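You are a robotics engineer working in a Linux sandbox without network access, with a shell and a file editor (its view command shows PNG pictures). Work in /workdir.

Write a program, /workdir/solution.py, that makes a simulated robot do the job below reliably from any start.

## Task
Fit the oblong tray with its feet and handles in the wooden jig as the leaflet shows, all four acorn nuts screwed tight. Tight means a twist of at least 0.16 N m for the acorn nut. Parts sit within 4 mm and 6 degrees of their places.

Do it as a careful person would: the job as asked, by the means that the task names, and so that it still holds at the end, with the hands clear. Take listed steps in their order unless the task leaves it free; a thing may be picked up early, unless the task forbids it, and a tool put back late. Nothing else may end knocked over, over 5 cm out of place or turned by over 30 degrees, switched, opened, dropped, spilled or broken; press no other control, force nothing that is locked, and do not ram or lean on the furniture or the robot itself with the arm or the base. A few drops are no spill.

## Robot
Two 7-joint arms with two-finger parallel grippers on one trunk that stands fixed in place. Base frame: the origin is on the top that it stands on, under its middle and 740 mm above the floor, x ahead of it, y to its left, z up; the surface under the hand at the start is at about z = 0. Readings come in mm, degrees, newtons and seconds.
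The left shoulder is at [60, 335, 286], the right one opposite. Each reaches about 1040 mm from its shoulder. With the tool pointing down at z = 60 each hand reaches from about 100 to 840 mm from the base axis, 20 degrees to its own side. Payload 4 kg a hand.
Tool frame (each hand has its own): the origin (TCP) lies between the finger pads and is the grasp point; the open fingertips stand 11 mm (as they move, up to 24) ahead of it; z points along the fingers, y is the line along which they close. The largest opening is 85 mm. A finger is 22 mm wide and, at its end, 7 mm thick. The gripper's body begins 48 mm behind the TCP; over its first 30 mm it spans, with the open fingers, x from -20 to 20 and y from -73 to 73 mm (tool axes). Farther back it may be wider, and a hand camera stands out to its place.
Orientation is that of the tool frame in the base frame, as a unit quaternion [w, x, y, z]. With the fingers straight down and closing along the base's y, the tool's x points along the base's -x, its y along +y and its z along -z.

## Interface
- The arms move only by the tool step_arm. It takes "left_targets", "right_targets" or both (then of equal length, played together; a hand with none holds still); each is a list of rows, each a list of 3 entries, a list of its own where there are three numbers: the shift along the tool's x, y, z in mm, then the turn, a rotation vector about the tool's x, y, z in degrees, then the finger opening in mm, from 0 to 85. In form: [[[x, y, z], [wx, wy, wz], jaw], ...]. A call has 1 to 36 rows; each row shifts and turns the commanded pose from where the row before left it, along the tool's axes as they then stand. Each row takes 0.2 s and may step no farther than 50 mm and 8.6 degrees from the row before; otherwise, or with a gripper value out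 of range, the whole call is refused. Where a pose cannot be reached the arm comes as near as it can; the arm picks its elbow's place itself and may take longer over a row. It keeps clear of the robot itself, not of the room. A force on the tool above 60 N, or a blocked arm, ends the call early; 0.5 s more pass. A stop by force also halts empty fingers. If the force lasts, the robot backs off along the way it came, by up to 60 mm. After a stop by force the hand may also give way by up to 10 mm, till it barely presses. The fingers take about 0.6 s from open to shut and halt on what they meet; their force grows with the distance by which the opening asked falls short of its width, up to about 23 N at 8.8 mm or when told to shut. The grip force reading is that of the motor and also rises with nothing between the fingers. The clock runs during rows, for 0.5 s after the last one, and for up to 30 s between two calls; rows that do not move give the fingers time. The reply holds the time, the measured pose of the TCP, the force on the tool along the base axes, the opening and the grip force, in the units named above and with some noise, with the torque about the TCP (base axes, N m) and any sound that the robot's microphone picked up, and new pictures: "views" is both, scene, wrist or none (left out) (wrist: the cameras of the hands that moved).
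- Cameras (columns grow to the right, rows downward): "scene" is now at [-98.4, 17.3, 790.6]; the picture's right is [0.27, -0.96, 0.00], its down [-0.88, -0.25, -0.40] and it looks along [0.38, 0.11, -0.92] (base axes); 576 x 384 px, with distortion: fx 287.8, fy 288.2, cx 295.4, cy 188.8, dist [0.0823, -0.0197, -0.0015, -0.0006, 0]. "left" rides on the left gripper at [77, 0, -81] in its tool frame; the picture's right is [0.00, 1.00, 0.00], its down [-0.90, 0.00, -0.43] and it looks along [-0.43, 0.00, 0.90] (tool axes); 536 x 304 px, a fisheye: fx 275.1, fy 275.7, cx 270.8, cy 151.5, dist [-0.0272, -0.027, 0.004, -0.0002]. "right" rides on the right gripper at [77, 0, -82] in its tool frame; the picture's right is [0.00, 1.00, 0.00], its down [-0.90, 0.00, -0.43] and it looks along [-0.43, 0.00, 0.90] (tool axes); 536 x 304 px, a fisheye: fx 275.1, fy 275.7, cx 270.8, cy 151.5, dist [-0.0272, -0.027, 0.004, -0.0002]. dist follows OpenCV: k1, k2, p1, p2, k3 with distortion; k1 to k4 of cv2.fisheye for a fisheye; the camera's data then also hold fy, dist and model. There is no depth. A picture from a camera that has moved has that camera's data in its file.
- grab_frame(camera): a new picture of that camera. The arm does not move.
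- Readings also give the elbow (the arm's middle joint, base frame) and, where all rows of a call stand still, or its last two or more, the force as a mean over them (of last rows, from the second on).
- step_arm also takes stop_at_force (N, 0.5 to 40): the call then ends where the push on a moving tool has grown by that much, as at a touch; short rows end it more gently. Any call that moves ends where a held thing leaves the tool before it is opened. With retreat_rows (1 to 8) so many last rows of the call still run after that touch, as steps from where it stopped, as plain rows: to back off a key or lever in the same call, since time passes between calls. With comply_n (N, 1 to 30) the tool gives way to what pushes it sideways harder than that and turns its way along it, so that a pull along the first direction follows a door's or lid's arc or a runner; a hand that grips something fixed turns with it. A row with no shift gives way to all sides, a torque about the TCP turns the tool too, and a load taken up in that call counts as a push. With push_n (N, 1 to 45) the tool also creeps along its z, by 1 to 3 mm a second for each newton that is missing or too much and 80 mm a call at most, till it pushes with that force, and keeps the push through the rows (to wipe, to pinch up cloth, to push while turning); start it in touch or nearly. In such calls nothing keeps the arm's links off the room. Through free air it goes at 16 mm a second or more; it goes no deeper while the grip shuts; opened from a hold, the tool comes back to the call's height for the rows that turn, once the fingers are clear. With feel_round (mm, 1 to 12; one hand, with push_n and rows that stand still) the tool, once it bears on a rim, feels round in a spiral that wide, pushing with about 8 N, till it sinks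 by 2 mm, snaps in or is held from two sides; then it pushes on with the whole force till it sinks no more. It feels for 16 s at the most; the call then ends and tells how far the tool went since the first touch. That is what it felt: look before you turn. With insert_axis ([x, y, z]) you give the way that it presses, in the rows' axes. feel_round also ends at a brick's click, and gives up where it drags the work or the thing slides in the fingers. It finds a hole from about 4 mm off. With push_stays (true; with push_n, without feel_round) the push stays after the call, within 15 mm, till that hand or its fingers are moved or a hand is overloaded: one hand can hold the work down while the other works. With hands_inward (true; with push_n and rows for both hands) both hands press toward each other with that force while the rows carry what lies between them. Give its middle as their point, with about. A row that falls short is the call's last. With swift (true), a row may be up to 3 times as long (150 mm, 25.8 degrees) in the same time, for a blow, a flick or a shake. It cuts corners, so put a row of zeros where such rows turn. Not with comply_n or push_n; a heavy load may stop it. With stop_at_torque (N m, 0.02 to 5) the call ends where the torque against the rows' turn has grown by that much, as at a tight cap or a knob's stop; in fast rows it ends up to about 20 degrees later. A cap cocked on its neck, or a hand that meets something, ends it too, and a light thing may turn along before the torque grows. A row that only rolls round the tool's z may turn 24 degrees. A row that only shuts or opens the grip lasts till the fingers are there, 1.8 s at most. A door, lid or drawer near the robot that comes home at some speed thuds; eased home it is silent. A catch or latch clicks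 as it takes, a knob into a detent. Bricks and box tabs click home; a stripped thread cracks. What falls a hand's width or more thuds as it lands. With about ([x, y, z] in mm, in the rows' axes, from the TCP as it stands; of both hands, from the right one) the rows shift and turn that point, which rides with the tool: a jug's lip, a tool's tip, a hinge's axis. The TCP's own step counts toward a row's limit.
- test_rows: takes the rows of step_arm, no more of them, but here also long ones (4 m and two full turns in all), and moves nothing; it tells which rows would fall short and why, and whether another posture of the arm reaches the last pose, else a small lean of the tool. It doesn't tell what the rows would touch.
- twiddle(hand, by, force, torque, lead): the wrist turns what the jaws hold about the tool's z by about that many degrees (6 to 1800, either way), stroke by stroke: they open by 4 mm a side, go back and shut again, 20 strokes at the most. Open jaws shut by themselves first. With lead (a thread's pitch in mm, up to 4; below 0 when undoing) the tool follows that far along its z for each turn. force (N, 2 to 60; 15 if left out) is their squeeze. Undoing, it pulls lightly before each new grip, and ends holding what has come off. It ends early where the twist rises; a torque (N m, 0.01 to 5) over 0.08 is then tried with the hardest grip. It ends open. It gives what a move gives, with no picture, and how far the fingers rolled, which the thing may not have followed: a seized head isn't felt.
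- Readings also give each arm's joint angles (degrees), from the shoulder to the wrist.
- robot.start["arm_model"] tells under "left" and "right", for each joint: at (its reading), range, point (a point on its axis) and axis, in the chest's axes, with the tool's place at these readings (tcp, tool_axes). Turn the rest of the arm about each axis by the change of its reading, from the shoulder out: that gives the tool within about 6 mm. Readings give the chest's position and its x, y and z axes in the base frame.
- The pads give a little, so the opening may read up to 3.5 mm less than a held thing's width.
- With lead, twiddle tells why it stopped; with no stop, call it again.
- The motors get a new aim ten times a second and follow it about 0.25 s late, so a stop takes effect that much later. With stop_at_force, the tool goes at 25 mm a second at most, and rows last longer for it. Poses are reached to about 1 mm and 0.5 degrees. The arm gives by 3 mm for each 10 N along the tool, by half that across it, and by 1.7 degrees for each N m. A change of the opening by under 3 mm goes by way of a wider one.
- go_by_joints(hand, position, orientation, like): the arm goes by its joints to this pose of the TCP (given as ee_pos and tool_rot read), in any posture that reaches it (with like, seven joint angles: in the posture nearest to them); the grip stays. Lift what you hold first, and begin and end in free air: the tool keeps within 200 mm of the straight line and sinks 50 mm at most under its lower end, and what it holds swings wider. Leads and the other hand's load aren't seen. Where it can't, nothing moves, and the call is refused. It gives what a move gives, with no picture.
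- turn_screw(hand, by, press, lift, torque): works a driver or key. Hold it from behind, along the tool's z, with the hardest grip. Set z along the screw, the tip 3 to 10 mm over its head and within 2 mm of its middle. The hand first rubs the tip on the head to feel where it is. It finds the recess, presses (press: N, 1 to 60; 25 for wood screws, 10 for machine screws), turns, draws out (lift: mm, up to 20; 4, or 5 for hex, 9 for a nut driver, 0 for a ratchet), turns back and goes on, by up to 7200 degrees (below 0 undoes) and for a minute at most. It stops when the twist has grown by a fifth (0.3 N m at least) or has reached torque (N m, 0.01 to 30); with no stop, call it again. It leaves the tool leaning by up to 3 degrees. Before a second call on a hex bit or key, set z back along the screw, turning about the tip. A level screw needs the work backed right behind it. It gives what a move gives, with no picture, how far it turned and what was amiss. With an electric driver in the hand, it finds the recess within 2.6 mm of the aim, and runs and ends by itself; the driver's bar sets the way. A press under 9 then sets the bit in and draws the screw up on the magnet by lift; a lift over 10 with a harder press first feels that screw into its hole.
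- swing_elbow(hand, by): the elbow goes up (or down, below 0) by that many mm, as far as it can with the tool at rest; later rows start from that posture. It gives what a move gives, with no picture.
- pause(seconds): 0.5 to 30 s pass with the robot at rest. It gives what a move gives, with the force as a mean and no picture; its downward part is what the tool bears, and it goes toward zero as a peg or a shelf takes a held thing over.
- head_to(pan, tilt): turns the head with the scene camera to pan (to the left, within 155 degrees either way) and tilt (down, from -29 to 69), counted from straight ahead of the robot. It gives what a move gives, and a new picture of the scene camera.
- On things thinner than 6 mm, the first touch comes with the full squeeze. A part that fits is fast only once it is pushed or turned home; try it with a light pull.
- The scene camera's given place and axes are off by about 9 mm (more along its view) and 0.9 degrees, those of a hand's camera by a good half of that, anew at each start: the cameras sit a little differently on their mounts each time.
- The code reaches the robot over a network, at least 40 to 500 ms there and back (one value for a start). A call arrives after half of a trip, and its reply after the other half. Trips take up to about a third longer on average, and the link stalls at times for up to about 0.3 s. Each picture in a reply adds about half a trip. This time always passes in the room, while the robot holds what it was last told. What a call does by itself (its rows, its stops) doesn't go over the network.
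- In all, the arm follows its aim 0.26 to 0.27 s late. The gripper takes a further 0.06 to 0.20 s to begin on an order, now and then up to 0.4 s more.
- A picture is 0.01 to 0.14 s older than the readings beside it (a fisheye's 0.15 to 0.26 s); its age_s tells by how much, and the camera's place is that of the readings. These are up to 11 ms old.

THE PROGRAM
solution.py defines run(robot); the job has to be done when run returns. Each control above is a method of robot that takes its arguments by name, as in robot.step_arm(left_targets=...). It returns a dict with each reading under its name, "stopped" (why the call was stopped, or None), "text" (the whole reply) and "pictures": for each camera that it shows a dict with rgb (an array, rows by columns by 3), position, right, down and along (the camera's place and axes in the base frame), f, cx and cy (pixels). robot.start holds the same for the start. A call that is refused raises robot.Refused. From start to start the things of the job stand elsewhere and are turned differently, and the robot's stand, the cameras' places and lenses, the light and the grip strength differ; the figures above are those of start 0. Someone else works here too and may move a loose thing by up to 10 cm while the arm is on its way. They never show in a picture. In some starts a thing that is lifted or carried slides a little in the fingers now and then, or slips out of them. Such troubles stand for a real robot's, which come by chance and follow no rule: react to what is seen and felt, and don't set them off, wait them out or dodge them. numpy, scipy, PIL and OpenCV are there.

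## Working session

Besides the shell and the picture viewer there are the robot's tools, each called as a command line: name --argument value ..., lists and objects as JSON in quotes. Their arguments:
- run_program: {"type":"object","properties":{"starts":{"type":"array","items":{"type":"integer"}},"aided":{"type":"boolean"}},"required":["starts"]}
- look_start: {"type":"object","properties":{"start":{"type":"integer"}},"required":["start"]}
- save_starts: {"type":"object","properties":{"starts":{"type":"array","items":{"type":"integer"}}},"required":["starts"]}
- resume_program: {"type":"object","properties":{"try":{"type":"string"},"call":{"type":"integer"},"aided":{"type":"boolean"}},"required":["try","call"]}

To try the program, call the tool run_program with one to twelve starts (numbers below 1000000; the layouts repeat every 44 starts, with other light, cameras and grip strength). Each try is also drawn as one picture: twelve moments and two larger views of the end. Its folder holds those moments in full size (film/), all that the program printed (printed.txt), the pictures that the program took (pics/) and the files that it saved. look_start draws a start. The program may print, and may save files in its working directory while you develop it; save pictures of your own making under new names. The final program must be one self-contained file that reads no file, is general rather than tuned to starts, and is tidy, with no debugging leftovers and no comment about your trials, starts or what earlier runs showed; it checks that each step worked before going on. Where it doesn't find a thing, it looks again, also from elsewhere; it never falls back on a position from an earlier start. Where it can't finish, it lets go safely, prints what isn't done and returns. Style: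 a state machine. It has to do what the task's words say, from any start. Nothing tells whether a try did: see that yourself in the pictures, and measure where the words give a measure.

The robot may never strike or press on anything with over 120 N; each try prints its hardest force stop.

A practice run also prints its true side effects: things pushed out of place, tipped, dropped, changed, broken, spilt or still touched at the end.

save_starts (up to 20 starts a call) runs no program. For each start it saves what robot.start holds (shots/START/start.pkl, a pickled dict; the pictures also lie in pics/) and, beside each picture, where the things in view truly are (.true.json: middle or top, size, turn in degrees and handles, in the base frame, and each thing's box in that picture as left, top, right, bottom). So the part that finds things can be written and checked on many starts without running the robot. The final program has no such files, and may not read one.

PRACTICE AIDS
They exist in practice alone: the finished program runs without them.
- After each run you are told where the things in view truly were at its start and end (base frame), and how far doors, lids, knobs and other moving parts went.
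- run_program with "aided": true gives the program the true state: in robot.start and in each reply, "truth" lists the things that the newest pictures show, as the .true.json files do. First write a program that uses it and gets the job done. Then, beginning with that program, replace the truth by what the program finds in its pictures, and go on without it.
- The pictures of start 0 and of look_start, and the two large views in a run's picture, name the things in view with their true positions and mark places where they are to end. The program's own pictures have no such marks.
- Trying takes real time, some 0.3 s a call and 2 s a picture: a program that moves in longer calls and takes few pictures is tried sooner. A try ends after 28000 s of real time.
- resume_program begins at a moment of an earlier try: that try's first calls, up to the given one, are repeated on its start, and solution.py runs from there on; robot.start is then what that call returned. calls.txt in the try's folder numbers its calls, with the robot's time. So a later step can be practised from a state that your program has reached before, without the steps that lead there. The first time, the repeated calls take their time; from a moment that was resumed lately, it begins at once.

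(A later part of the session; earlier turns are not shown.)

```bash
cd /workdir; cat src/d_view.py src/e_fit.py src/f_find.py
```

```text
# ---------------------------------------------------------------- pictures

TABLE_WOOD = vec(120, 91, 71)


class Lens:
    """A camera at the moment of a picture; `mount` is the twist that corrects its given place."""

    def __init__(self, picture, mount=np.zeros(6)):
        left, _, right = np.linalg.svd(np.array([picture[k] for k in ('right', 'down', 'along')], float).T)
        given = shift(*picture['position'])
        given[:3, :3] = left @ right
        self.pose = given @ shift(*mount[:3]) @ turn(*mount[3:])
        self.focal = vec(picture['f'], picture.get('fy', picture['f']))
        self.centre = vec(picture['cx'], picture['cy'])
        self.dist = np.r_[picture.get('dist', []), np.zeros(5)]
        self.fisheye = picture.get('model') == 'fisheye'
        self.height, self.width = picture['rgb'].shape[:2]

    def project(self, points):
        local = (np.asarray(points, float) - self.pose[:3, 3]) @ self.pose[:3, :3]
        k = self.dist
        if self.fisheye:
            radius = np.hypot(local[..., 0], local[..., 1]) + 1e-9
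            angle = np.minimum(np.arctan2(radius, local[..., 2]), 1.4)
            square = angle ** 2
            bent = angle * (1 + square * (k[0] + square * (k[1] + square * (k[2] + square * k[3]))))
            return local[..., :2] * (bent / radius)[..., None] * self.focal + self.centre
        depth = np.maximum(local[..., 2], np.hypot(local[..., 0], local[..., 1]) / 2 + 1e-9)
        x, y = local[..., 0] / depth, local[..., 1] / depth
        square = x * x + y * y
        gain = 1 + square * (k[0] + square * (k[1] + square * k[4]))
        bent = np.stack([x * gain + 2 * k[2] * x * y + k[3] * (square + 2 * x * x),
                         y * gain + 2 * k[3] * x * y + k[2] * (square + 2 * y * y)], -1)
        return bent * self.focal + self.centre

    def rays(self, pixels):
        flat = (np.asarray(pixels, float) - self.centre) / self.focal
        bent = np.linalg.norm(flat, axis=-1) + 1e-12
        k = self.dist
        terms = k[:4] if self.fisheye else k[[0, 1, 4]]
        plain = bent
        for _ in range(12):
            plain = bent / (1 + sum(term * plain ** (2 * n + 2) for n, term in enumerate(terms)))
        angle = plain if self.fisheye else np.arctan(plain)
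        local = np.concatenate([flat * (np.sin(angle) / bent)[..., None], np.cos(angle)[..., None]], -1)
        return local @ self.pose[:3, :3].T

    def on_level(self, pixels, z):
        """Where the pixels' rays meet the level plane at height z."""
        rays = self.rays(pixels)
        return self.pose[:3, 3] + rays * ((z - self.pose[2, 3]) / np.minimum(rays[..., 2], -1e-3))[..., None]


def ramp(values, start, end):
    return np.clip((values - start) / (end - start), 0, 1)


def table_colour(picture):
    """The colour of the table's wood: the reddest of the common colours in front of the robot."""
    colours = cv2.blur(picture['rgb'].astype(np.float32), (3, 3))[::3, ::3] + 1
    rows, columns = np.indices(colours.shape[:2]) * 3
    ground = Lens(picture).on_level(np.stack([columns, rows], -1), 0)
    hues = colours[..., 1:] / colours[..., :2]
    brown = (np.all((hues > 0.6) & (hues < 0.92), -1) & (colours[..., 0] > 45)
             & np.all(np.abs(ground[..., :2] - (350, 0)) < 480, -1))
    colours, hues = colours[brown], hues[brown]
    near = hues[:, 0] < np.percentile(hues[:, 0], 15) + 0.05
    for _ in range(6):
        near = np.all(np.abs(hues - np.median(hues[near], 0)) < 0.05, 1)
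    return colours[near].mean(0)


class View:
    """A picture, with its colours judged against the table's and with the robot masked out."""

    def __init__(self, picture, camera, balls, blocks):
        self.picture, self.camera = picture, camera
        self.smooth = cv2.GaussianBlur((picture['rgb'] * (TABLE_WOOD / camera.wood)).astype(np.float32), (0, 0), 0.6)
        self.contrasts = {}
        self.refocus()
        lens = self.lens
        hidden = np.zeros(self.smooth.shape[:2], np.uint8)
        if lens.fisheye:
            hidden[:] = 1
            cv2.circle(hidden, tuple(int(c) for c in lens.centre), int(0.97 * lens.focal[0]), 0, -1)
        sight = unit(balls[:, :3] - place(lens.pose))
        across = unit(np.cross(sight, (0.1, 0.2, 1.0)))
        angles = np.linspace(0, 2 * np.pi, 12, endpoint=False)[:, None]
        rims = balls[:, None, :3] + balls[:, None, 3:] * (across[:, None] * np.cos(angles)
                                                          + np.cross(sight, across)[:, None] * np.sin(angles))
        for points in list(rims[sight @ lens.pose[:3, 2] > 0.35]) + blocks:
            cv2.fillConvexPoly(hidden, cv2.convexHull(np.round(lens.project(points)).astype(np.int32)), 1)
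        self.clear = cv2.dilate(hidden, np.ones((3, 3), np.uint8)) == 0
        self.clear[[0, 1, -2, -1]] = self.clear[:, [0, 1, -2, -1]] = False

    def refocus(self):
        self.lens = Lens(self.picture, self.camera.mount)

    @cached_property
    def tones(self):
        """How much greener, bluer and lighter than the table each pixel is, as logarithms."""
        logs = np.log((self.smooth + 4) / (TABLE_WOOD + 4).astype(np.float32))
        return logs[..., 1] - logs[..., 0], logs[..., 2] - logs[..., 1], logs[..., 1]

    def likeness(self, stuff):
        """From 0 to 1 for each pixel: how much it looks like that stuff."""
        green, blue, light = self.tones
        if stuff == 'wood':
            return ramp(np.abs(green), 0.12, 0.07) * ramp(np.abs(blue), 0.16, 0.09)
        if stuff == 'pine':
            return ramp(green, 0.14, 0.09) * ramp(blue, -0.05, -0.11) * ramp(blue, -0.4, -0.3) * ramp(light, -0.1, 0.15)
        if stuff == 'steel':
            return ramp(green, 0.07, 0.13)
        if stuff == 'paper':
            return ramp(green, 0.08, 0.15) * ramp(light, 0.1, 0.45)
        if stuff == 'glare':
            return ramp(green, 0.06, 0.14) * ramp(light, 0.3, 0.5)
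        if stuff == 'speck':
            return ramp(np.hypot(np.maximum(green, 0), np.minimum(blue, 0)), 0.1, 0.26)
        if stuff == 'bare brass':
            return ramp(blue, -0.38, -0.58)
        return ramp(blue, -0.22, -0.46)     # brass

    def share_round(self, image, size):
        """The image's mean over the clear pixels in a square round each pixel."""
        clear = self.clear.astype(np.float32)
        return cv2.blur(image * clear, (size, size)) / (cv2.blur(clear, (size, size)) + 0.01)

    @cached_property
    def washed_out(self):
        return (self.picture['rgb'].min(-1) > 235).astype(np.float32)

    def contrast(self, kind):
        """An image that is higher on that kind of thing than around it."""
        group = kind if kind in ('jig', 'tray', 'holes', 'leaflet') else 'part'
        if group not in self.contrasts:
            green, blue, light = self.tones
            if group == 'jig':
                image = self.smooth.mean(-1) / 80 * (1 - self.likeness('steel'))
            elif group == 'tray':
                image = np.maximum(ramp(green - blue, 0.08, 0.25), self.likeness('steel'))
            elif group == 'holes':
                image = ramp(green, 0.03, 0.2) + 0.6 * light
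            elif group == 'leaflet':
                image = self.likeness('paper')
            else:
                off_tray = ramp(self.share_round(self.likeness('steel'), int(self.lens.focal[0] / 3)), 0.4, 0.25)
                image = np.maximum(self.likeness('brass'), self.likeness('glare') * off_tray)
            self.contrasts[group] = image
        return self.contrasts[group]

    def sharpness(self, point):
        """Pixels for each mm at that point."""
        return self.lens.focal[0] / np.linalg.norm(point - place(self.lens.pose))

    def sample(self, image, points):
        """The image at the points' pixels; 0 where they aren't to be seen."""
        pixels = self.lens.project(points).astype(np.float32)
        return cv2.remap((image * self.clear).astype(np.float32), pixels[..., 0], pixels[..., 1], cv2.INTER_LINEAR)


@dataclass
class Camera:
    wood: np.ndarray
    mount: np.ndarray = field(default_factory=lambda: np.zeros(6))


# ---------------------------------------------------------------- fitting a thing's edges to pictures

def ring(points):
    """The segments of a closed line."""
    return np.stack([points, np.roll(points, -1, 0)], 1)


def square(x, y, half_x, half_y, z):
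    return box((x - half_x, x + half_x), (y - half_y, y + half_y), (z,))[[0, 1, 3, 2]]


# Edges other than the silhouette; seen from above, the thing lies to their right.
CREASES = {
    'jig': np.vstack([ring(square(0, 0, *JIG_HALF, JIG_EDGE))]
                     + [ring(square(x, y, POCKET_HALF, POCKET_HALF, JIG_EDGE - 0.5)[::-1]) for x, y in STUDS]),
    'holes': np.vstack([ring(lathe([(3.7, 1.5)], 16) + (x, y, 0)) for x, y in STUDS]),
    'leaflet': ring(sheet_points((-210, 210), (0, 265))[[0, 1, 3, 2]]),
}


def silhouette(kind, pose, eye):
    """The outline of each convex piece as seen from the eye: its corners, and its walls of sight."""
    eye = carry(inverse(pose), eye)
    ahead = unit(middle(kind) - eye)
    across = unit(np.cross(ahead, (0.3, 0.4, 0.1)))
    axes = np.stack([across, np.cross(ahead, across)], 1)
    outlines = []
    for piece in SHAPES[kind]:
        flat = (piece - eye) @ axes / np.maximum((piece - eye) @ ahead, 1.0)[:, None]
        corners = piece[cv2.convexHull(flat.astype(np.float32), returnPoints=False)[:, 0]]
        outlines.append((corners, unit(np.cross(corners - eye, np.roll(corners, -1, 0) - eye))))
    return eye, outlines


def edge_points(kind, pose, lens):
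    """Points along the edges that the lens sees, in the thing's frame, and the edges' directions."""
    if kind in CREASES:
        segments, outlines = CREASES[kind], []
    else:
        eye, outlines = silhouette(kind, pose, place(lens.pose))
        segments = np.vstack([ring(corners) for corners, _ in outlines])
    ends = lens.project(carry(pose, segments))
    run = np.r_[0, np.cumsum(np.linalg.norm(ends[:, 1] - ends[:, 0], axis=1))]
    spots = np.interp(np.linspace(0, run[-1], int(np.clip(run[-1] / 2, 30, 260)) + 2)[1:-1], run, np.arange(len(run)))
    first, last = np.swapaxes(segments[spots.astype(int)], 0, 1)
    points, directions = first + (last - first) * (spots % 1)[:, None], unit(last - first)
    shown = np.ones(len(points), bool)
    for _, walls in outlines:
        shown &= np.min((points - eye) @ walls.T, 1) < 0.05
    return points[shown], directions[shown]


class Edges:
    """Where a view shows the edges of a thing that is about at the given pose, looked for within `reach` pixels."""

    def __init__(self, view, kind, pose, reach):
        self.view = view
        points, directions = edge_points(kind, pose, view.lens)
        pixels = view.lens.project(carry(pose, points))
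        along = unit(view.lens.project(carry(pose, points + 0.1 * directions)) - pixels)
        outward = np.c_[along[:, 1], -along[:, 0]]
        offsets = np.arange(-reach - 2, reach + 2.1, 0.5)
        lines = (pixels[:, None] + outward[:, None] * offsets[:, None]).astype(np.float32)

        def across(image):
            return cv2.remap(image, lines[..., 0], lines[..., 1], cv2.INTER_CUBIC)

        inside = across(view.contrast(kind))
        clear = across(view.clear.astype(np.float32)) > 0.9
        fall = (inside[:, :-8] + inside[:, 2:-6] - inside[:, 6:-2] - inside[:, 8:]) / 2 * (clear[:, 1:-7] & clear[:, 7:-1])
        colours = across(view.smooth)
        slope = np.linalg.norm(colours[:, 3:-5] - colours[:, 5:-3], axis=-1)
        offsets = offsets[4:-4]
        rough = np.argmax(fall * (1 - 0.3 * np.abs(offsets) / reach), 1)
        near = np.abs(offsets - offsets[rough, None]) < 1.1
        rows, best = np.arange(len(points)), np.clip(np.argmax(slope * near, 1), 1, len(offsets) - 2)
        before, peak, after = (slope[rows, best + k] for k in (-1, 0, 1))
        found = offsets[best] + np.clip(0.25 * (before - after) / np.minimum(before - 2 * peak + after, -1e-6), -0.5, 0.5)
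        both_sides = len(offsets) // 2 + np.array([1, 7])
        in_view = clear[:, both_sides].all(1) & (across(view.washed_out)[:, both_sides].min(1) < 0.5)
        good = in_view & (fall[rows, rough] > 0.15)
        self.points, self.outward = points[good], outward[good]
        self.pixels = (pixels + outward * found[:, None])[good]
        self.expected, self.total = np.count_nonzero(in_view), len(points)

    def misfit(self, pose):
        return np.sum((self.view.lens.project(carry(pose, self.points)) - self.pixels) * self.outward, 1)


def settle(measure, slack, reaches):
    """The numbers that bring a model's edges onto those seen; `slack` is how far each may be from zero.

    measure(numbers, reach) looks for the edges and returns their misfit as a function of the numbers.
    """
    numbers, free = np.zeros(len(slack)), np.flatnonzero(slack)
    stiffness = np.diag(1 / np.asarray(slack, float)[free] ** 2)
    for reach in reaches:
        misfit = measure(numbers, reach)
        errors = misfit(numbers)
        slopes = np.stack([(misfit(numbers + 0.05 * np.eye(len(slack))[k]) - errors) / 0.05 for k in free], 1)
        step = np.zeros(len(free))
        for scale in reach * vec(1, 0.6, 0.4, 0.25, 0.25):
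            weighted = slopes.T / (1 + ((errors + slopes @ step) / scale) ** 2)
            step = -np.linalg.solve(weighted @ slopes + stiffness, weighted @ errors + stiffness @ numbers[free])
        numbers[free] += step
    return numbers


@dataclass
class Fit:
    pose: np.ndarray
    match: float    # the share of the edges in view that the pictures bear out
    seen: float     # the share of all edges that are in view


def fit(kind, pose, views, slack, reaches=(5, 3, 2, 1.5), axes=np.eye(4), frames=None):
    """Refines a pose by a twist about the thing's middle, on the given axes.

    With `frames`, the pose is one in a moving frame, which stood at frames[k] for views[k].
    """
    pivot = shift(*carry(pose, middle(kind)))
    pivot[:3, :3] = axes[:3, :3]
    frames = frames or [np.eye(4)] * len(views)

    def moved(twist):
        return pivot @ shift(*twist[:3]) @ turn(*twist[3:]) @ inverse(pivot) @ pose

    def measure(twist, reach):
        edges[:] = [Edges(view, kind, frame @ moved(twist), reach) for view, frame in zip(views, frames)]
        return misfit

    def misfit(twist):
        return np.concatenate([seen.misfit(frame @ moved(twist)) for seen, frame in zip(edges, frames)])

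    edges = []
    twist = settle(measure, slack, reaches)
    expected = sum(seen.expected for seen in edges)
    return Fit(moved(twist), np.count_nonzero(np.abs(misfit(twist)) < 1) / max(expected, 1),
               expected / sum(seen.total for seen in edges))


def calibrate(jig, views):
    """Refines the jig's pose and the mounts of the views' cameras together; returns the pose and each view's match."""
    cameras = list({id(view.camera): view.camera for view in views}.values())
    mounts = np.array([camera.mount for camera in cameras])

    def apply(numbers):
        for camera, mount in zip(cameras, mounts + numbers[3:].reshape(-1, 6)):
            camera.mount = mount
        for view in views:
            view.refocus()
        return nudged(jig, vec(*numbers[:2], 0, 0, 0, numbers[2]))

    def measure(numbers, reach):
        pose = apply(numbers)
        edges[:] = [Edges(view, 'jig', pose, reach) for view in views]
        return misfit

    def misfit(numbers):
        pose = apply(numbers)
        return np.concatenate([seen.misfit(pose) for seen in edges])

    edges = []
    pose = apply(settle(measure, np.r_[30, 30, 5, [4, 4, 4, 0.4, 0.4, 0.4] * len(cameras)], (22, 16, 10, 6, 3, 2, 1.5, 1.5)))
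    return pose, [np.count_nonzero(np.abs(seen.misfit(pose)) < 1) / max(seen.expected, 1) for seen in edges]


# ---------------------------------------------------------------- finding the large things

CELL = 8.0
FLOOR_PLAN = np.stack(np.meshgrid(np.arange(-400, 1400, CELL), np.arange(-1000, 1000, CELL), indexing='ij'), -1)
BORDER = 36     # cells
FLAT = vec(20, 20, 0, 0, 0, 6)      # the slack of a thing that rests on a level surface


def frame_points(half_x, half_y, z, count=9):
    steps = np.linspace(-1, 1, count)
    return np.vstack([box(half_x * steps, (-half_y, half_y), (z,)), box((-half_x, half_x), half_y * steps[1:-1], (z,))])


# What each thing looks like: kinds of stuff, and the points where each shows.
LOOKS = {
    'jig': [('pine', frame_points(125, 70, JIG_TOP)), ('pine', frame_points(70, 35, JIG_TOP, 5)),
            ('wood', frame_points(152, 97, JIG_TOP))],
    'tray': [('steel', oval(136, 86, 20, 32)), ('steel', oval(90, 50, 20, 16)), ('wood', oval(168, 118, 20, 32))],
    'leaflet': [('paper', sheet_points(np.linspace(-170, 170, 7), (70, 130, 190, 250))),
                ('paper', np.vstack([sheet_points(np.linspace(-196, 196, 9), (12,)), sheet_points((-196, 196), (70, 130))])),
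                ('wood', box(np.linspace(-196, 196, 9), (-112,), (0,))),
                ('wood', np.vstack([sheet_points((-228, 228), (12, 70)), box((-240, 240), (-90, -50), (0,))]))],
}


def floor_plan(view, image, z):
    return view.sample(image, np.dstack([FLOOR_PLAN, np.full(FLOOR_PLAN.shape[:2], z)]))


def cells_near(centre, radius):
    return np.linalg.norm(FLOOR_PLAN - centre[:2], axis=-1) < radius


def plan_value(plan, points):
    cells = np.round((np.asarray(points)[..., :2] - FLOOR_PLAN[0, 0]) / CELL)
    cells = np.clip(cells, 0, vec(*plan.shape) - 1).astype(int)
    return plan[cells[..., 0], cells[..., 1]]


def find_table(view):
    """For each cell of the floor plan, how far it lies inside the edge of the table that the robot stands on."""
    wood = (floor_plan(view, view.likeness('wood'), 0) > 0.5).astype(np.uint8)
    _, patches = cv2.connectedComponents(cv2.morphologyEx(wood, cv2.MORPH_OPEN, np.ones((4, 4), np.uint8)))
    ours = np.isin(patches, patches[cells_near(vec(300, 0), 560)]) & (patches > 0)
    top = np.zeros_like(wood)
    cv2.fillConvexPoly(top, cv2.convexHull(np.argwhere(ours)[:, ::-1].astype(np.int32)), 1)
    top[[0, -1]] = top[:, [0, -1]] = 0
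    return cv2.distanceTransform(top, cv2.DIST_L2, 5) * CELL


def search(view, kind, allowed):
    """Where, among the allowed cells, the view looks most like that thing standing on the table; None if nowhere."""
    plans = {(stuff, z): np.pad(floor_plan(view, view.likeness(stuff) - 0.4, z), BORDER) + 0.4
             for stuff, z in {(stuff, z) for stuff, points in LOOKS[kind] for z in points[:, 2]}}
    (top, left), (bottom, right) = np.argwhere(allowed).min(0), np.argwhere(allowed).max(0) + 1
    best, pose = 0.15, None
    for yaw in range(0, 360 if kind == 'leaflet' else 180, 5):
        scores = allowed[top:bottom, left:right].astype(np.float32)
        for stuff, points in LOOKS[kind]:
            cells = np.round(carry(turn(z=yaw), points)[:, :2] / CELL).astype(int) + BORDER
            scores *= sum(plans[stuff, z][top + i:bottom + i, left + j:right + j]
                          for (i, j), z in zip(cells, points[:, 2])) / len(points)
        scores = cv2.blur(scores, (3, 3))
        row, column = np.unravel_index(np.argmax(scores), scores.shape)
        if scores[row, column] > best:
            best, pose = scores[row, column], upright(*FLOOR_PLAN[top + row, left + column], 0, yaw)
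    if pose is None:
        return None
    return fit(kind, pose, [view], FLAT, (14, 8, 5, 3, 2, 1.5) if view.lens.fisheye else (6, 4, 3, 2, 1.5))


def find_wall(view, jig, leaflet):
    """The table's edge behind the leaflet, where the wall stands: a pose whose y points into the wall."""
    yaw = yaw_of(jig) + 90 * round(wrapped(yaw_of(leaflet) - yaw_of(jig)) / 90)
    along = upright(*place(leaflet), yaw)
    depths = np.arange(40, 400, 4.0)
    points = carry(along, np.stack(np.meshgrid(np.arange(-800, 800, 8.0), depths, [0.0]), -1)[:, :, 0])
    wood = view.sample(view.likeness('wood'), points)
    other = view.sample(1 - view.likeness('wood'), points)
    edge = along @ shift(y=depths[2:-2][np.argmax(np.sum(wood[:-4] * other[4:], 1))])
    return edge @ shift(y=max(0, np.max(carry(inverse(edge), list(SHOULDER.values()))[:, 1]) + 75))


def behind_leaflet(leaflet, eye, points):
    """Whether the leaflet hides the points from the eye."""
    sheet = inverse(leaflet @ SHEET)
    eye, points = carry(sheet, eye), carry(sheet, points)
    share = eye[1] / (eye[1] - points[..., 1] + 1e-9)
    crossing = eye + (points - eye) * share[..., None]
    return ((share > 0) & (share < 1.02) & np.all(np.abs(crossing[..., [0, 2]]) < SHEET_HALF + 12, -1)
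            | (np.abs(points[..., 0]) < SHEET_HALF[0] + 12) & (points[..., 1] > 0) & (points[..., 2] > -SHEET_HALF[1]))
```

```bash
cd /workdir; cat src/g_bench.py src/h_plan.py src/i_arm.py
```

```text
# ---------------------------------------------------------------- what stands where

def block(low, high, frame=np.eye(4)):
    """A box, as the pose of its middle and its half sizes."""
    low, high = vec(*low), vec(*high)
    return frame @ shift(*(low + high) / 2), (high - low) / 2


def rim_block(first, last):
    run = last - first
    half = np.linalg.norm(run) / 2
    frame = upright(*(first + last) / 2, np.degrees(np.arctan2(run[1], run[0]))) @ turn(x=30)
    return block((-half, -1.5, -13), (half, 1.5, 13), frame)


# What the arms keep clear of, with a margin round the leaflet and before the wall.
BLOCKS = {
    'foot': [block((-11.5, -11.5, 0), (11.5, 11.5, 31.5)), block((-3, -3, 31), (3, 3, 47.5))],
    'nut': [block((-11, -11, 0), (11, 11, 29))],
    'handle': [block((-10, -62, 0), (10, 62, 3.5)), block((-5, -24, 0), (5, 24, 51))],
    'tray': [block((-120, -75, 0), (120, 75, 3))] + [rim_block(*ends) for ends in ring(oval(143, 93.5, 12, 20))],
    'jig': [block((-JIG_HALF[0], -JIG_HALF[1], 0), (*JIG_HALF, JIG_TOP))],
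    'leaflet': [block((-228, -14, -150), (228, 40, 165), SHEET), block((-228, 0, 0), (228, 110, 200))],
    'wall': [block((-2000, 5, 0), (2000, 500, 2000))],
    'table': [block((-2000, -2000, -100), (2000, 2000, -2))],
}


@dataclass(eq=False)
class Thing:
    kind: str
    pose: np.ndarray
    quality: float = 0.0    # how well it has been seen
    tries: int = 0          # how often picking it up has failed
    set_aside: bool = False


@dataclass(eq=False)
class Slot:
    """A part's place in the assembly."""
    kind: str
    pose: np.ndarray
    name: str
    filled: bool = False
    tight: bool = False
    tries: int = 0

    @property
    def done(self):
        return self.filled and (self.tight or self.kind != 'nut')


SEAT_HEIGHT = {'foot': POCKET_FLOOR, 'tray': 43.0, 'handle': 46.0, 'nut': 49.7}
SYMMETRY = {'foot': 90, 'tray': 180, 'handle': 180, 'nut': 30}
TRAY_FLOOR = 3.0


def slots_of(jig):
    """The assembly's places, in the leaflet's order."""
    spots = {'foot': STUDS, 'tray': [(0, 0)], 'handle': [(STUD_X, 0), (-STUD_X, 0)], 'nut': STUDS}
    return [Slot(kind, jig @ shift(x, y, SEAT_HEIGHT[kind]), f'{kind} {number}' if kind != 'tray' else kind)
            for kind in spots for number, (x, y) in enumerate(spots[kind], 1)]


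def tray_radius(tray, points):
    """Under 1 for points above or below the tray, 1 at its rim."""
    return np.sum((carry(inverse(tray), points)[..., :2] / (150, 100)) ** 4, -1) ** 0.25


@dataclass
class Bench:
    top: np.ndarray     # for each cell of the floor plan, how far it lies inside the table's edge
    jig: np.ndarray
    leaflet: np.ndarray
    wall: np.ndarray
    loose: list = field(default_factory=list)
    slots: list = field(default_factory=list)
    doubt: float = 0.0  # how far the leaflet may be from where it seems

    def parts(self, kind=None):
        """The parts whose places are known, loose or fitted."""
        return [part for part in self.loose + [slot for slot in self.slots if slot.filled] if kind in (None, part.kind)]

    def blocks(self, without=()):
        things = [('table', np.eye(4)), ('wall', self.wall), ('leaflet', self.leaflet), ('jig', self.jig)]
        things += [(part.kind, part.pose) for part in self.parts() if part not in without]
        poses, halves = zip(*[(pose @ frame, half + self.doubt * (kind == 'leaflet'))
                              for kind, pose in things for frame, half in BLOCKS[kind]])
        return np.array(poses), np.array(halves)

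    def level(self, points):
        """The height of what a small part would rest on at these points."""
        on_jig = np.all(np.abs(carry(inverse(self.jig), points)[..., :2]) < JIG_HALF, -1)
        heights = np.where(on_jig, JIG_TOP, 0.0)
        for tray in self.parts('tray'):
            heights = np.where(tray_radius(tray.pose, points) < 0.95, tray.pose[2, 3] + TRAY_FLOOR, heights)
        return heights


# ---------------------------------------------------------------- planning the arms' ways

CAMERA = shift(77, 0, -81.5) @ turn(y=-25.5)    # in the tool frame; it looks along its z
CLUTTER = 68.0      # whatever lies about unseen is lower than this


def stance_of(side, tool):
    """A tool pose in terms that blend well: the wrist's bearing and distance, the tool's height, spin and lean."""
    reach = wrist_of(tool) - SHOULDER[side]
    bearing = np.degrees(np.arctan2(reach[1], reach[0]))
    *_, z, w = Rotation.from_matrix((tool @ DOWN)[:3, :3]).as_quat()
    yaw = 2 * np.degrees(np.arctan2(z, w))
    lean = twist_between(np.eye(4), turn(z=-yaw) @ tool @ DOWN)[3:5]
    roll = 180 - posture(side, tool)[0][6]
    return vec(bearing, np.hypot(*reach[:2]), tool[2, 3], roll + wrapped(OUTWARD[side] * (yaw - bearing) - roll), *lean)


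def tools_at(side, stances):
    """The tool poses for stances, with the wrist kept within the arm's span."""
    bearing, distance, height, spin = stances.T[:4]
    axes = (Rotation.from_euler('z', bearing + OUTWARD[side] * spin, degrees=True)
            * Rotation.from_rotvec(np.c_[stances[:, 4:], 0 * spin], degrees=True)).as_matrix() @ DOWN[:3, :3]
    rise = height - HAND * axes[:, 2, 2] - SHOULDER[side][2]
    distance = np.clip(distance, *(np.sqrt(np.maximum(span ** 2 - rise ** 2, 0)) for span in SPAN))
    reach = np.c_[distance * np.cos(np.radians(bearing)), distance * np.sin(np.radians(bearing)), rise]
    tools = np.tile(np.eye(4), (len(stances), 1, 1))
    tools[:, :3, :3], tools[:, :3, 3] = axes, SHOULDER[side] + reach + HAND * axes[:, :, 2]
    return tools


def travelled(tools):
    """How far along a way each of its poses lies, in rows at full speed."""
    steps = np.linalg.norm(np.diff(tools[:, :3, 3], axis=0), axis=1)
    turns = Rotation.from_matrix(tools[1:, :3, :3] @ np.swapaxes(tools[:-1, :3, :3], 1, 2)).magnitude()
    return np.r_[0, np.cumsum(np.maximum(steps / 42, np.degrees(turns) / 7.6))]


def sweep(side, stances, pace):
    """Tool poses from the first stance by way of the others, `pace` rows apart."""
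    way = [stances[0]]
    for start, end in zip(stances, stances[1:]):
        shares = np.linspace(0, 1, 25)
        run = travelled(tools_at(side, start + (end - start) * shares[:, None]))
        shares = np.interp(np.linspace(0, run[-1], int(np.ceil(run[-1] / pace - 0.01)) + 1), run, shares)
        way += list(start + (end - start) * shares[1:, None])
    return tools_at(side, np.array(way))


def swing(tools, tool):
    """The cost of the turn from one tool pose to each of the others."""
    return 0.15 * Rotation.from_matrix(tools[:, :3, :3] @ tool[:3, :3].T).magnitude()


def strain(side, tools):
    """How near the poses bring the arm to its limits: 0 when at ease, infinite when beyond them."""
    joints = posture(side, tools)[0]
    spare = np.minimum(joints - JOINT_LOW, JOINT_HIGH - joints)[..., [0, 1, 4, 5, 6]].min(-1)
    span = np.linalg.norm(wrist_of(tools) - SHOULDER[side], axis=-1)
    spare = np.minimum(spare, np.minimum(span - SPAN[0], SPAN[1] - span) + 0.01)
    return np.where(spare < 0, np.inf, ramp(spare, 30, 0) ** 2)


@lru_cache(maxsize=None)
def part_balls(kind):
    return np.vstack([carry_balls(frame, balls_in(np.array([-half, half])))
                      for frame, half in ([block((-140, -92, 0), (140, 92, 24))] if kind == 'tray' else BLOCKS[kind])])


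@dataclass
class Load:
    """A part in the fingers."""
    kind: str
    pose: np.ndarray    # in the tool frame
    width: float


def tool_balls(jaw, load=None):
    """Balls on the tool: the hand and what it holds."""
    balls = hand_balls(round(jaw))
    return np.vstack([balls, carry_balls(load.pose, part_balls(load.kind))]) if load else balls


def clearance(balls, others):
    return np.min(cdist(balls[:, :3], others[:, :3]) - balls[:, 3:] - others[:, 3])


class Space:
    """The room that one arm has to move in."""

    def __init__(self, side, blocks, robot_balls):
        self.side, self.robot_balls = side, robot_balls
        self.frames, self.halves = blocks

    def to_blocks(self, balls, chosen=slice(None), skim=False):
        """From each ball to each block; with `skim`, a fingertip that stays above a block counts as well clear of it."""
        frames, halves = self.frames[chosen], self.halves[chosen]
        axes, radii = frames[:, :3, :3], balls[..., 3:]
        local = (balls[..., :3] @ np.hstack(axes)).reshape(balls.shape[:-1] + (-1, 3)) - (frames[:, None, :3, 3] @ axes)[:, 0]
        beyond = np.maximum(np.abs(local) - halves, 0)
        distances = np.sqrt(np.einsum('...k,...k', beyond, beyond)) - radii
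        return distances + 9 * ((beyond[..., 2] > radii + 0.5) & (radii < 5)) if skim else distances

    def room(self, tools, balls, skim=False):
        """For each tool pose, the least distance from the arm, with these balls on its tool, to anything else."""
        hand = carry_balls(tools, balls)
        links = link_balls(self.side, posture(self.side, tools)[1], wrist_of(tools))
        near = self.to_blocks(np.c_[tools[:, :3, 3], np.full(len(tools), 280)]).min(0) < 0
        large = self.halves.max(1) > 150
        outer = np.concatenate([hand, links[:, 9:]], 1)
        between = cdist(outer[..., :3].reshape(-1, 3), self.robot_balls[:, :3]) - self.robot_balls[:, 3]
        return np.min([self.to_blocks(hand, near | large, skim).min((1, 2)), self.to_blocks(links[:, 3:], large).min((1, 2)),
                       np.min(between.min(1).reshape(outer.shape[:2]) - outer[..., 3], 1)], 0)

    def cost(self, stops, balls):
        """How awkward each candidate is, infinite if it can't be done; stops[n, k] is its k-th pose."""
        costs = strain(self.side, stops).max(1)
        able = np.isfinite(costs)
        if able.any():
            room = self.room(stops[able].reshape(-1, 4, 4), balls, skim=True).reshape(-1, stops.shape[1]).min(1)
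            costs[able] += np.where(room < 0.5, np.inf, 3 * ramp(room, 9, 0) ** 2)
        return costs

    def blindness(self, tools, target):
        """For each tool pose, 1 if something stands between its camera and the target, else 0."""
        sight = balls_along((tools @ CAMERA)[..., :3, 3], target, 6, 12)[..., :-1, :]
        near = self.to_blocks(np.r_[target, 250]) < 0
        return 1.0 * (self.to_blocks(sight, near).min((-2, -1)) < 0)

    def passable(self, stances, balls, needed):
        tools = sweep(self.side, stances, 0.3)
        joints = posture(self.side, tools)[0]
        low, high = np.minimum(JOINT_LOW - 3, joints[0] - 1), np.maximum(JOINT_HIGH + 3, joints[0] + 1)
        return (np.all((joints > low) & (joints < high)) and np.all(np.abs(np.diff(joints, axis=0)) < 25)
                and self.room(tools, balls).min() > needed)

    def routes(self, start, end, balls, level):
        """Free routes between two tool poses as stances, the plainest first: up, across and down; `level` keeps the lean."""
        ends = [stance_of(self.side, tool) for tool in (start, end)]
        lowest = [np.min(carry_balls(tool, balls) @ (0, 0, 1, -1)) for tool in (start, end)]
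        rooms = self.room(np.array([start, end]), balls)
        for lift in (0, 45, 110) if level else (0, 45, 110, 200, 300):
            first, last = (stance + (0, 0, max(0, CLUTTER + lift - low), 0, 0, 0) for stance, low in zip(ends, lowest))
            if not all(self.passable(leg, balls, min(0.5, room - 1.5))
                       for leg, room in zip(([ends[0], first], [ends[1], last]), rooms)):
                return
            tops = self.room(tools_at(self.side, np.array([first, last])), balls)
            for distance in (None, 420, 560, 330):
                detour = [vec(stance[0], distance, *stance[2:4], *stance[4:] * level) for stance in (first, last) if distance]
                if self.passable([first, *detour, last], balls, np.clip(tops.min() - 1, min(1, rooms[0] - 1.5), 8)):
                    yield [ends[0], first, *detour, last, ends[1]]

    def bears(self, tools, elbows, load=None):
        """Whether the arm, with its elbow there, keeps off the room, and its load well off the robot."""
        links = link_balls(self.side, elbows, wrist_of(tools))
        room = self.to_blocks(links[:, 3:], self.halves.max(1) > 150).min((1, 2))
        if room.min() < min(4, room[0] - 1.5):
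            return False
        if load is not None and load.kind == 'tray':
            rims = carry_balls(tools @ load.pose, np.c_[oval(143, 94, 12, 24), np.full(24, 14)])
            room = vec(*[clearance(rim, np.vstack([own[:13], self.robot_balls])) for rim, own in zip(rims, links)])
            return room.min() > min(35, room[0] - 3, room[-1] - 3)
        return True

    def ways(self, joints, start, end, jaw, load=None):
        """Free ways from a posture to a tool pose: the rows' poses, and the joints at the end."""
        tray = load is not None and load.kind == 'tray'
        for route in itertools.islice(self.routes(start, end, tool_balls(jaw, load), tray), 8):
            way = np.array([start, *sweep(self.side, route, 0.5 if tray else 1)[1:-1], end])
            elbows, final = trace(self.side, joints, way)
            if self.bears(way, elbows, load):
                yield list(way[1:]), final


def viewpoints(target, distances, yaws, elevations=(64.5, 52, 77, 40)):
    """Tool poses whose camera looks at the target, and how far each is from the first choices."""
    choices = list(itertools.product(enumerate(distances), enumerate(elevations), yaws))
    tools = [shift(*target) @ turn(z=yaw) @ turn(y=elevation - 90) @ DOWN @ shift(z=-distance) @ inverse(CAMERA)
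             for (_, distance), (_, elevation), yaw in choices]
    return np.array(tools), np.array([0.8 * far + 0.5 * steep for (far, _), (steep, _), _ in choices])


# ---------------------------------------------------------------- moving the arms

class Mishap(Exception):
    """A step that didn't work out; its text says why."""


class NoWay(Mishap):
    """An arm can't get somewhere; it hasn't set out."""


def line(start, end, step, turn_step=7.6):
    """Poses on the straight way to the end, at most `step` and `turn_step` apart."""
    distance, angle = gap(start, end)
    count = int(np.ceil(max(distance / step, angle / turn_step, 1e-3)))
    twist = twist_between(start, end)
    return [nudged(start, twist * (n + 1) / count) for n in range(count)]


def rows_of(start, poses, jaws):
    rows = []
    for before, after, jaw in zip([start, *poses], poses, jaws):
        twist = twist_between(np.eye(4), inverse(before) @ after).round(4)
        rows.append([twist[:3].tolist(), twist[3:].tolist(), float(jaw)])
    return rows


class Arm:
    """One arm: `aim` is where it settles for what it was last told, `load` the part in its fingers."""

    def __init__(self, rig, side):
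        self.rig, self.side = rig, side
        self.aim, self.jaw, self.load = self.tool, min(self.width, OPEN), None
        self.samples = 0
        self.home = upright(340, 260 * OUTWARD[side], 450, 180) @ DOWN

    def read(self, name):
        return self.rig.reading[f'{self.side}_{name}']

    @property
    def tool(self):
        w, *xyz = self.read('tool_rot')
        pose = shift(*self.read('ee_pos'))
        pose[:3, :3] = Rotation.from_quat([*xyz, w]).as_matrix()
        return pose

    @property
    def width(self):
        return float(np.clip(self.read('gripper_width'), 0, OPEN))

    @property
    def joints(self):
        return vec(*self.read('joint angles'))

    @property
    def resting(self):
        return gap(self.aim, self.home)[0] < 30

    @property
    def holding(self):
        return self.load is not None and self.width > max(0.35 * self.load.width, self.load.width - 12)

    def links(self):
        return link_balls(self.side, vec(*self.read('elbow')), wrist_of(self.tool))

    def resume(self):
        """Takes up the measured pose as the aim, after a call that didn't end where it was told."""
        self.aim, self.samples = self.tool, 0

    def play(self, poses, jaws=None, **options):
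        """Runs through the poses, a row each; returns why it stopped early, or None."""
        jaws = [self.jaw] * len(poses) if jaws is None else jaws
        for first in range(0, len(poses), 36):
            chunk = poses[first:first + 36]
            rows = rows_of(self.aim, chunk, jaws[first:])
            reply = self.rig.call('step_arm', **{f'{self.side}_targets': rows}, **options)
            distance, angle = gap(self.aim, chunk[-1])
            self.aim, self.jaw = chunk[-1], rows[-1][2]
            short = any('out of reach' in key for key in reply)
            if reply['stopped'] or short or 'push_n' in options:
                self.resume()
                if self.load and not self.holding:
                    raise Mishap(f'the {self.load.kind} has slipped out of the fingers')
                return reply['stopped'] or ('out of reach' if short else None)
            if 'stop_at_torque' in options:
                return None
            self.samples = 1 if distance > 45 or angle > 15 else min(self.samples + 1, 3)
        self.aim = nudged(self.aim, twist_between(self.aim, self.tool) / self.samples)
        return None

    def glide(self, end, step=20.0, **options):
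        return self.play(line(self.aim, end, step, min(7.6, step / 2)), **options)

    def move(self, end, step=20.0, **options):
        """A glide that has to get to its end."""
        stop = self.glide(end, step, **options)
        if stop:
            raise Mishap(f'the {self.side} arm was stopped: {stop}')

    def grip(self, jaw):
        self.rig.call('step_arm', **{f'{self.side}_targets': rows_of(self.aim, [self.aim], [jaw])})
        self.jaw = jaw

    def manages(self, poses):
        """Whether the robot itself expects to follow these poses."""
        poses = poses[::-1][::(len(poses) - 1) // 36 + 1][::-1]
        reply = self.rig.call('test_rows', **{f'{self.side}_targets': rows_of(self.aim, poses, [self.jaw] * 36)})
        return not any('fall short' in key for key in reply)

    def raise_elbow(self):
        """Brings the elbow back to the top of its swing, where the plans expect it."""
        best = posture(self.side, self.tool)[1]
        if np.linalg.norm(best - self.read('elbow')) > 60:
            self.rig.call('swing_elbow', hand=self.side, by=float(best[2] - self.read('elbow')[2]))

    def unwind(self):
        """From any posture in free air: up, and by the joints to the resting place."""
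        stance = stance_of(self.side, self.tool)
        self.glide(tools_at(self.side, np.array([[*stance[:2], max(stance[2], 380), *stance[3:]]]))[0], 35)
        x, y, z, w = Rotation.from_matrix(self.home[:3, :3]).as_quat().tolist()
        self.rig.call('go_by_joints', hand=self.side, position=place(self.home).tolist(), orientation=[w, x, y, z],
                      like=posture(self.side, self.home)[0].tolist())
        self.resume()


class Rig:
    """The link to the robot: its latest readings, its arms and its cameras."""

    def __init__(self, robot):
        self.robot, self.reading = robot, dict(robot.start)
        self.arms = [Arm(self, side) for side in SIDES]
        self.cameras = {name: Camera(table_colour(picture)) for name, picture in robot.start['pictures'].items()}

    def call(self, control, **arguments):
        try:
            reply = getattr(self.robot, control)(**arguments)
        except self.robot.Refused as refusal:
            raise Mishap(f'{control} was refused: {refusal}') from refusal
        self.reading.update(reply)
        return reply

    def other(self, arm):
        return self.arms[arm is self.arms[0]]

    def view_of(self, name, picture):
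        balls, blocks = [TRUNK], []
        for arm in self.arms:
            balls.append(arm.links())
            if arm.side == name:
                blocks = [carry(arm.tool, corners) for corners in finger_blocks(arm.width)]
            else:
                balls.append(carry_balls(arm.tool, hand_balls(round(arm.width))))
        return View(picture, self.cameras[name], np.vstack(balls), blocks)

    def look(self, name):
        """A new view from that camera, once the arms have come to rest."""
        self.call('pause', seconds=0.7)
        return self.view_of(name, self.call('grab_frame', camera=name)['pictures'][name])
```

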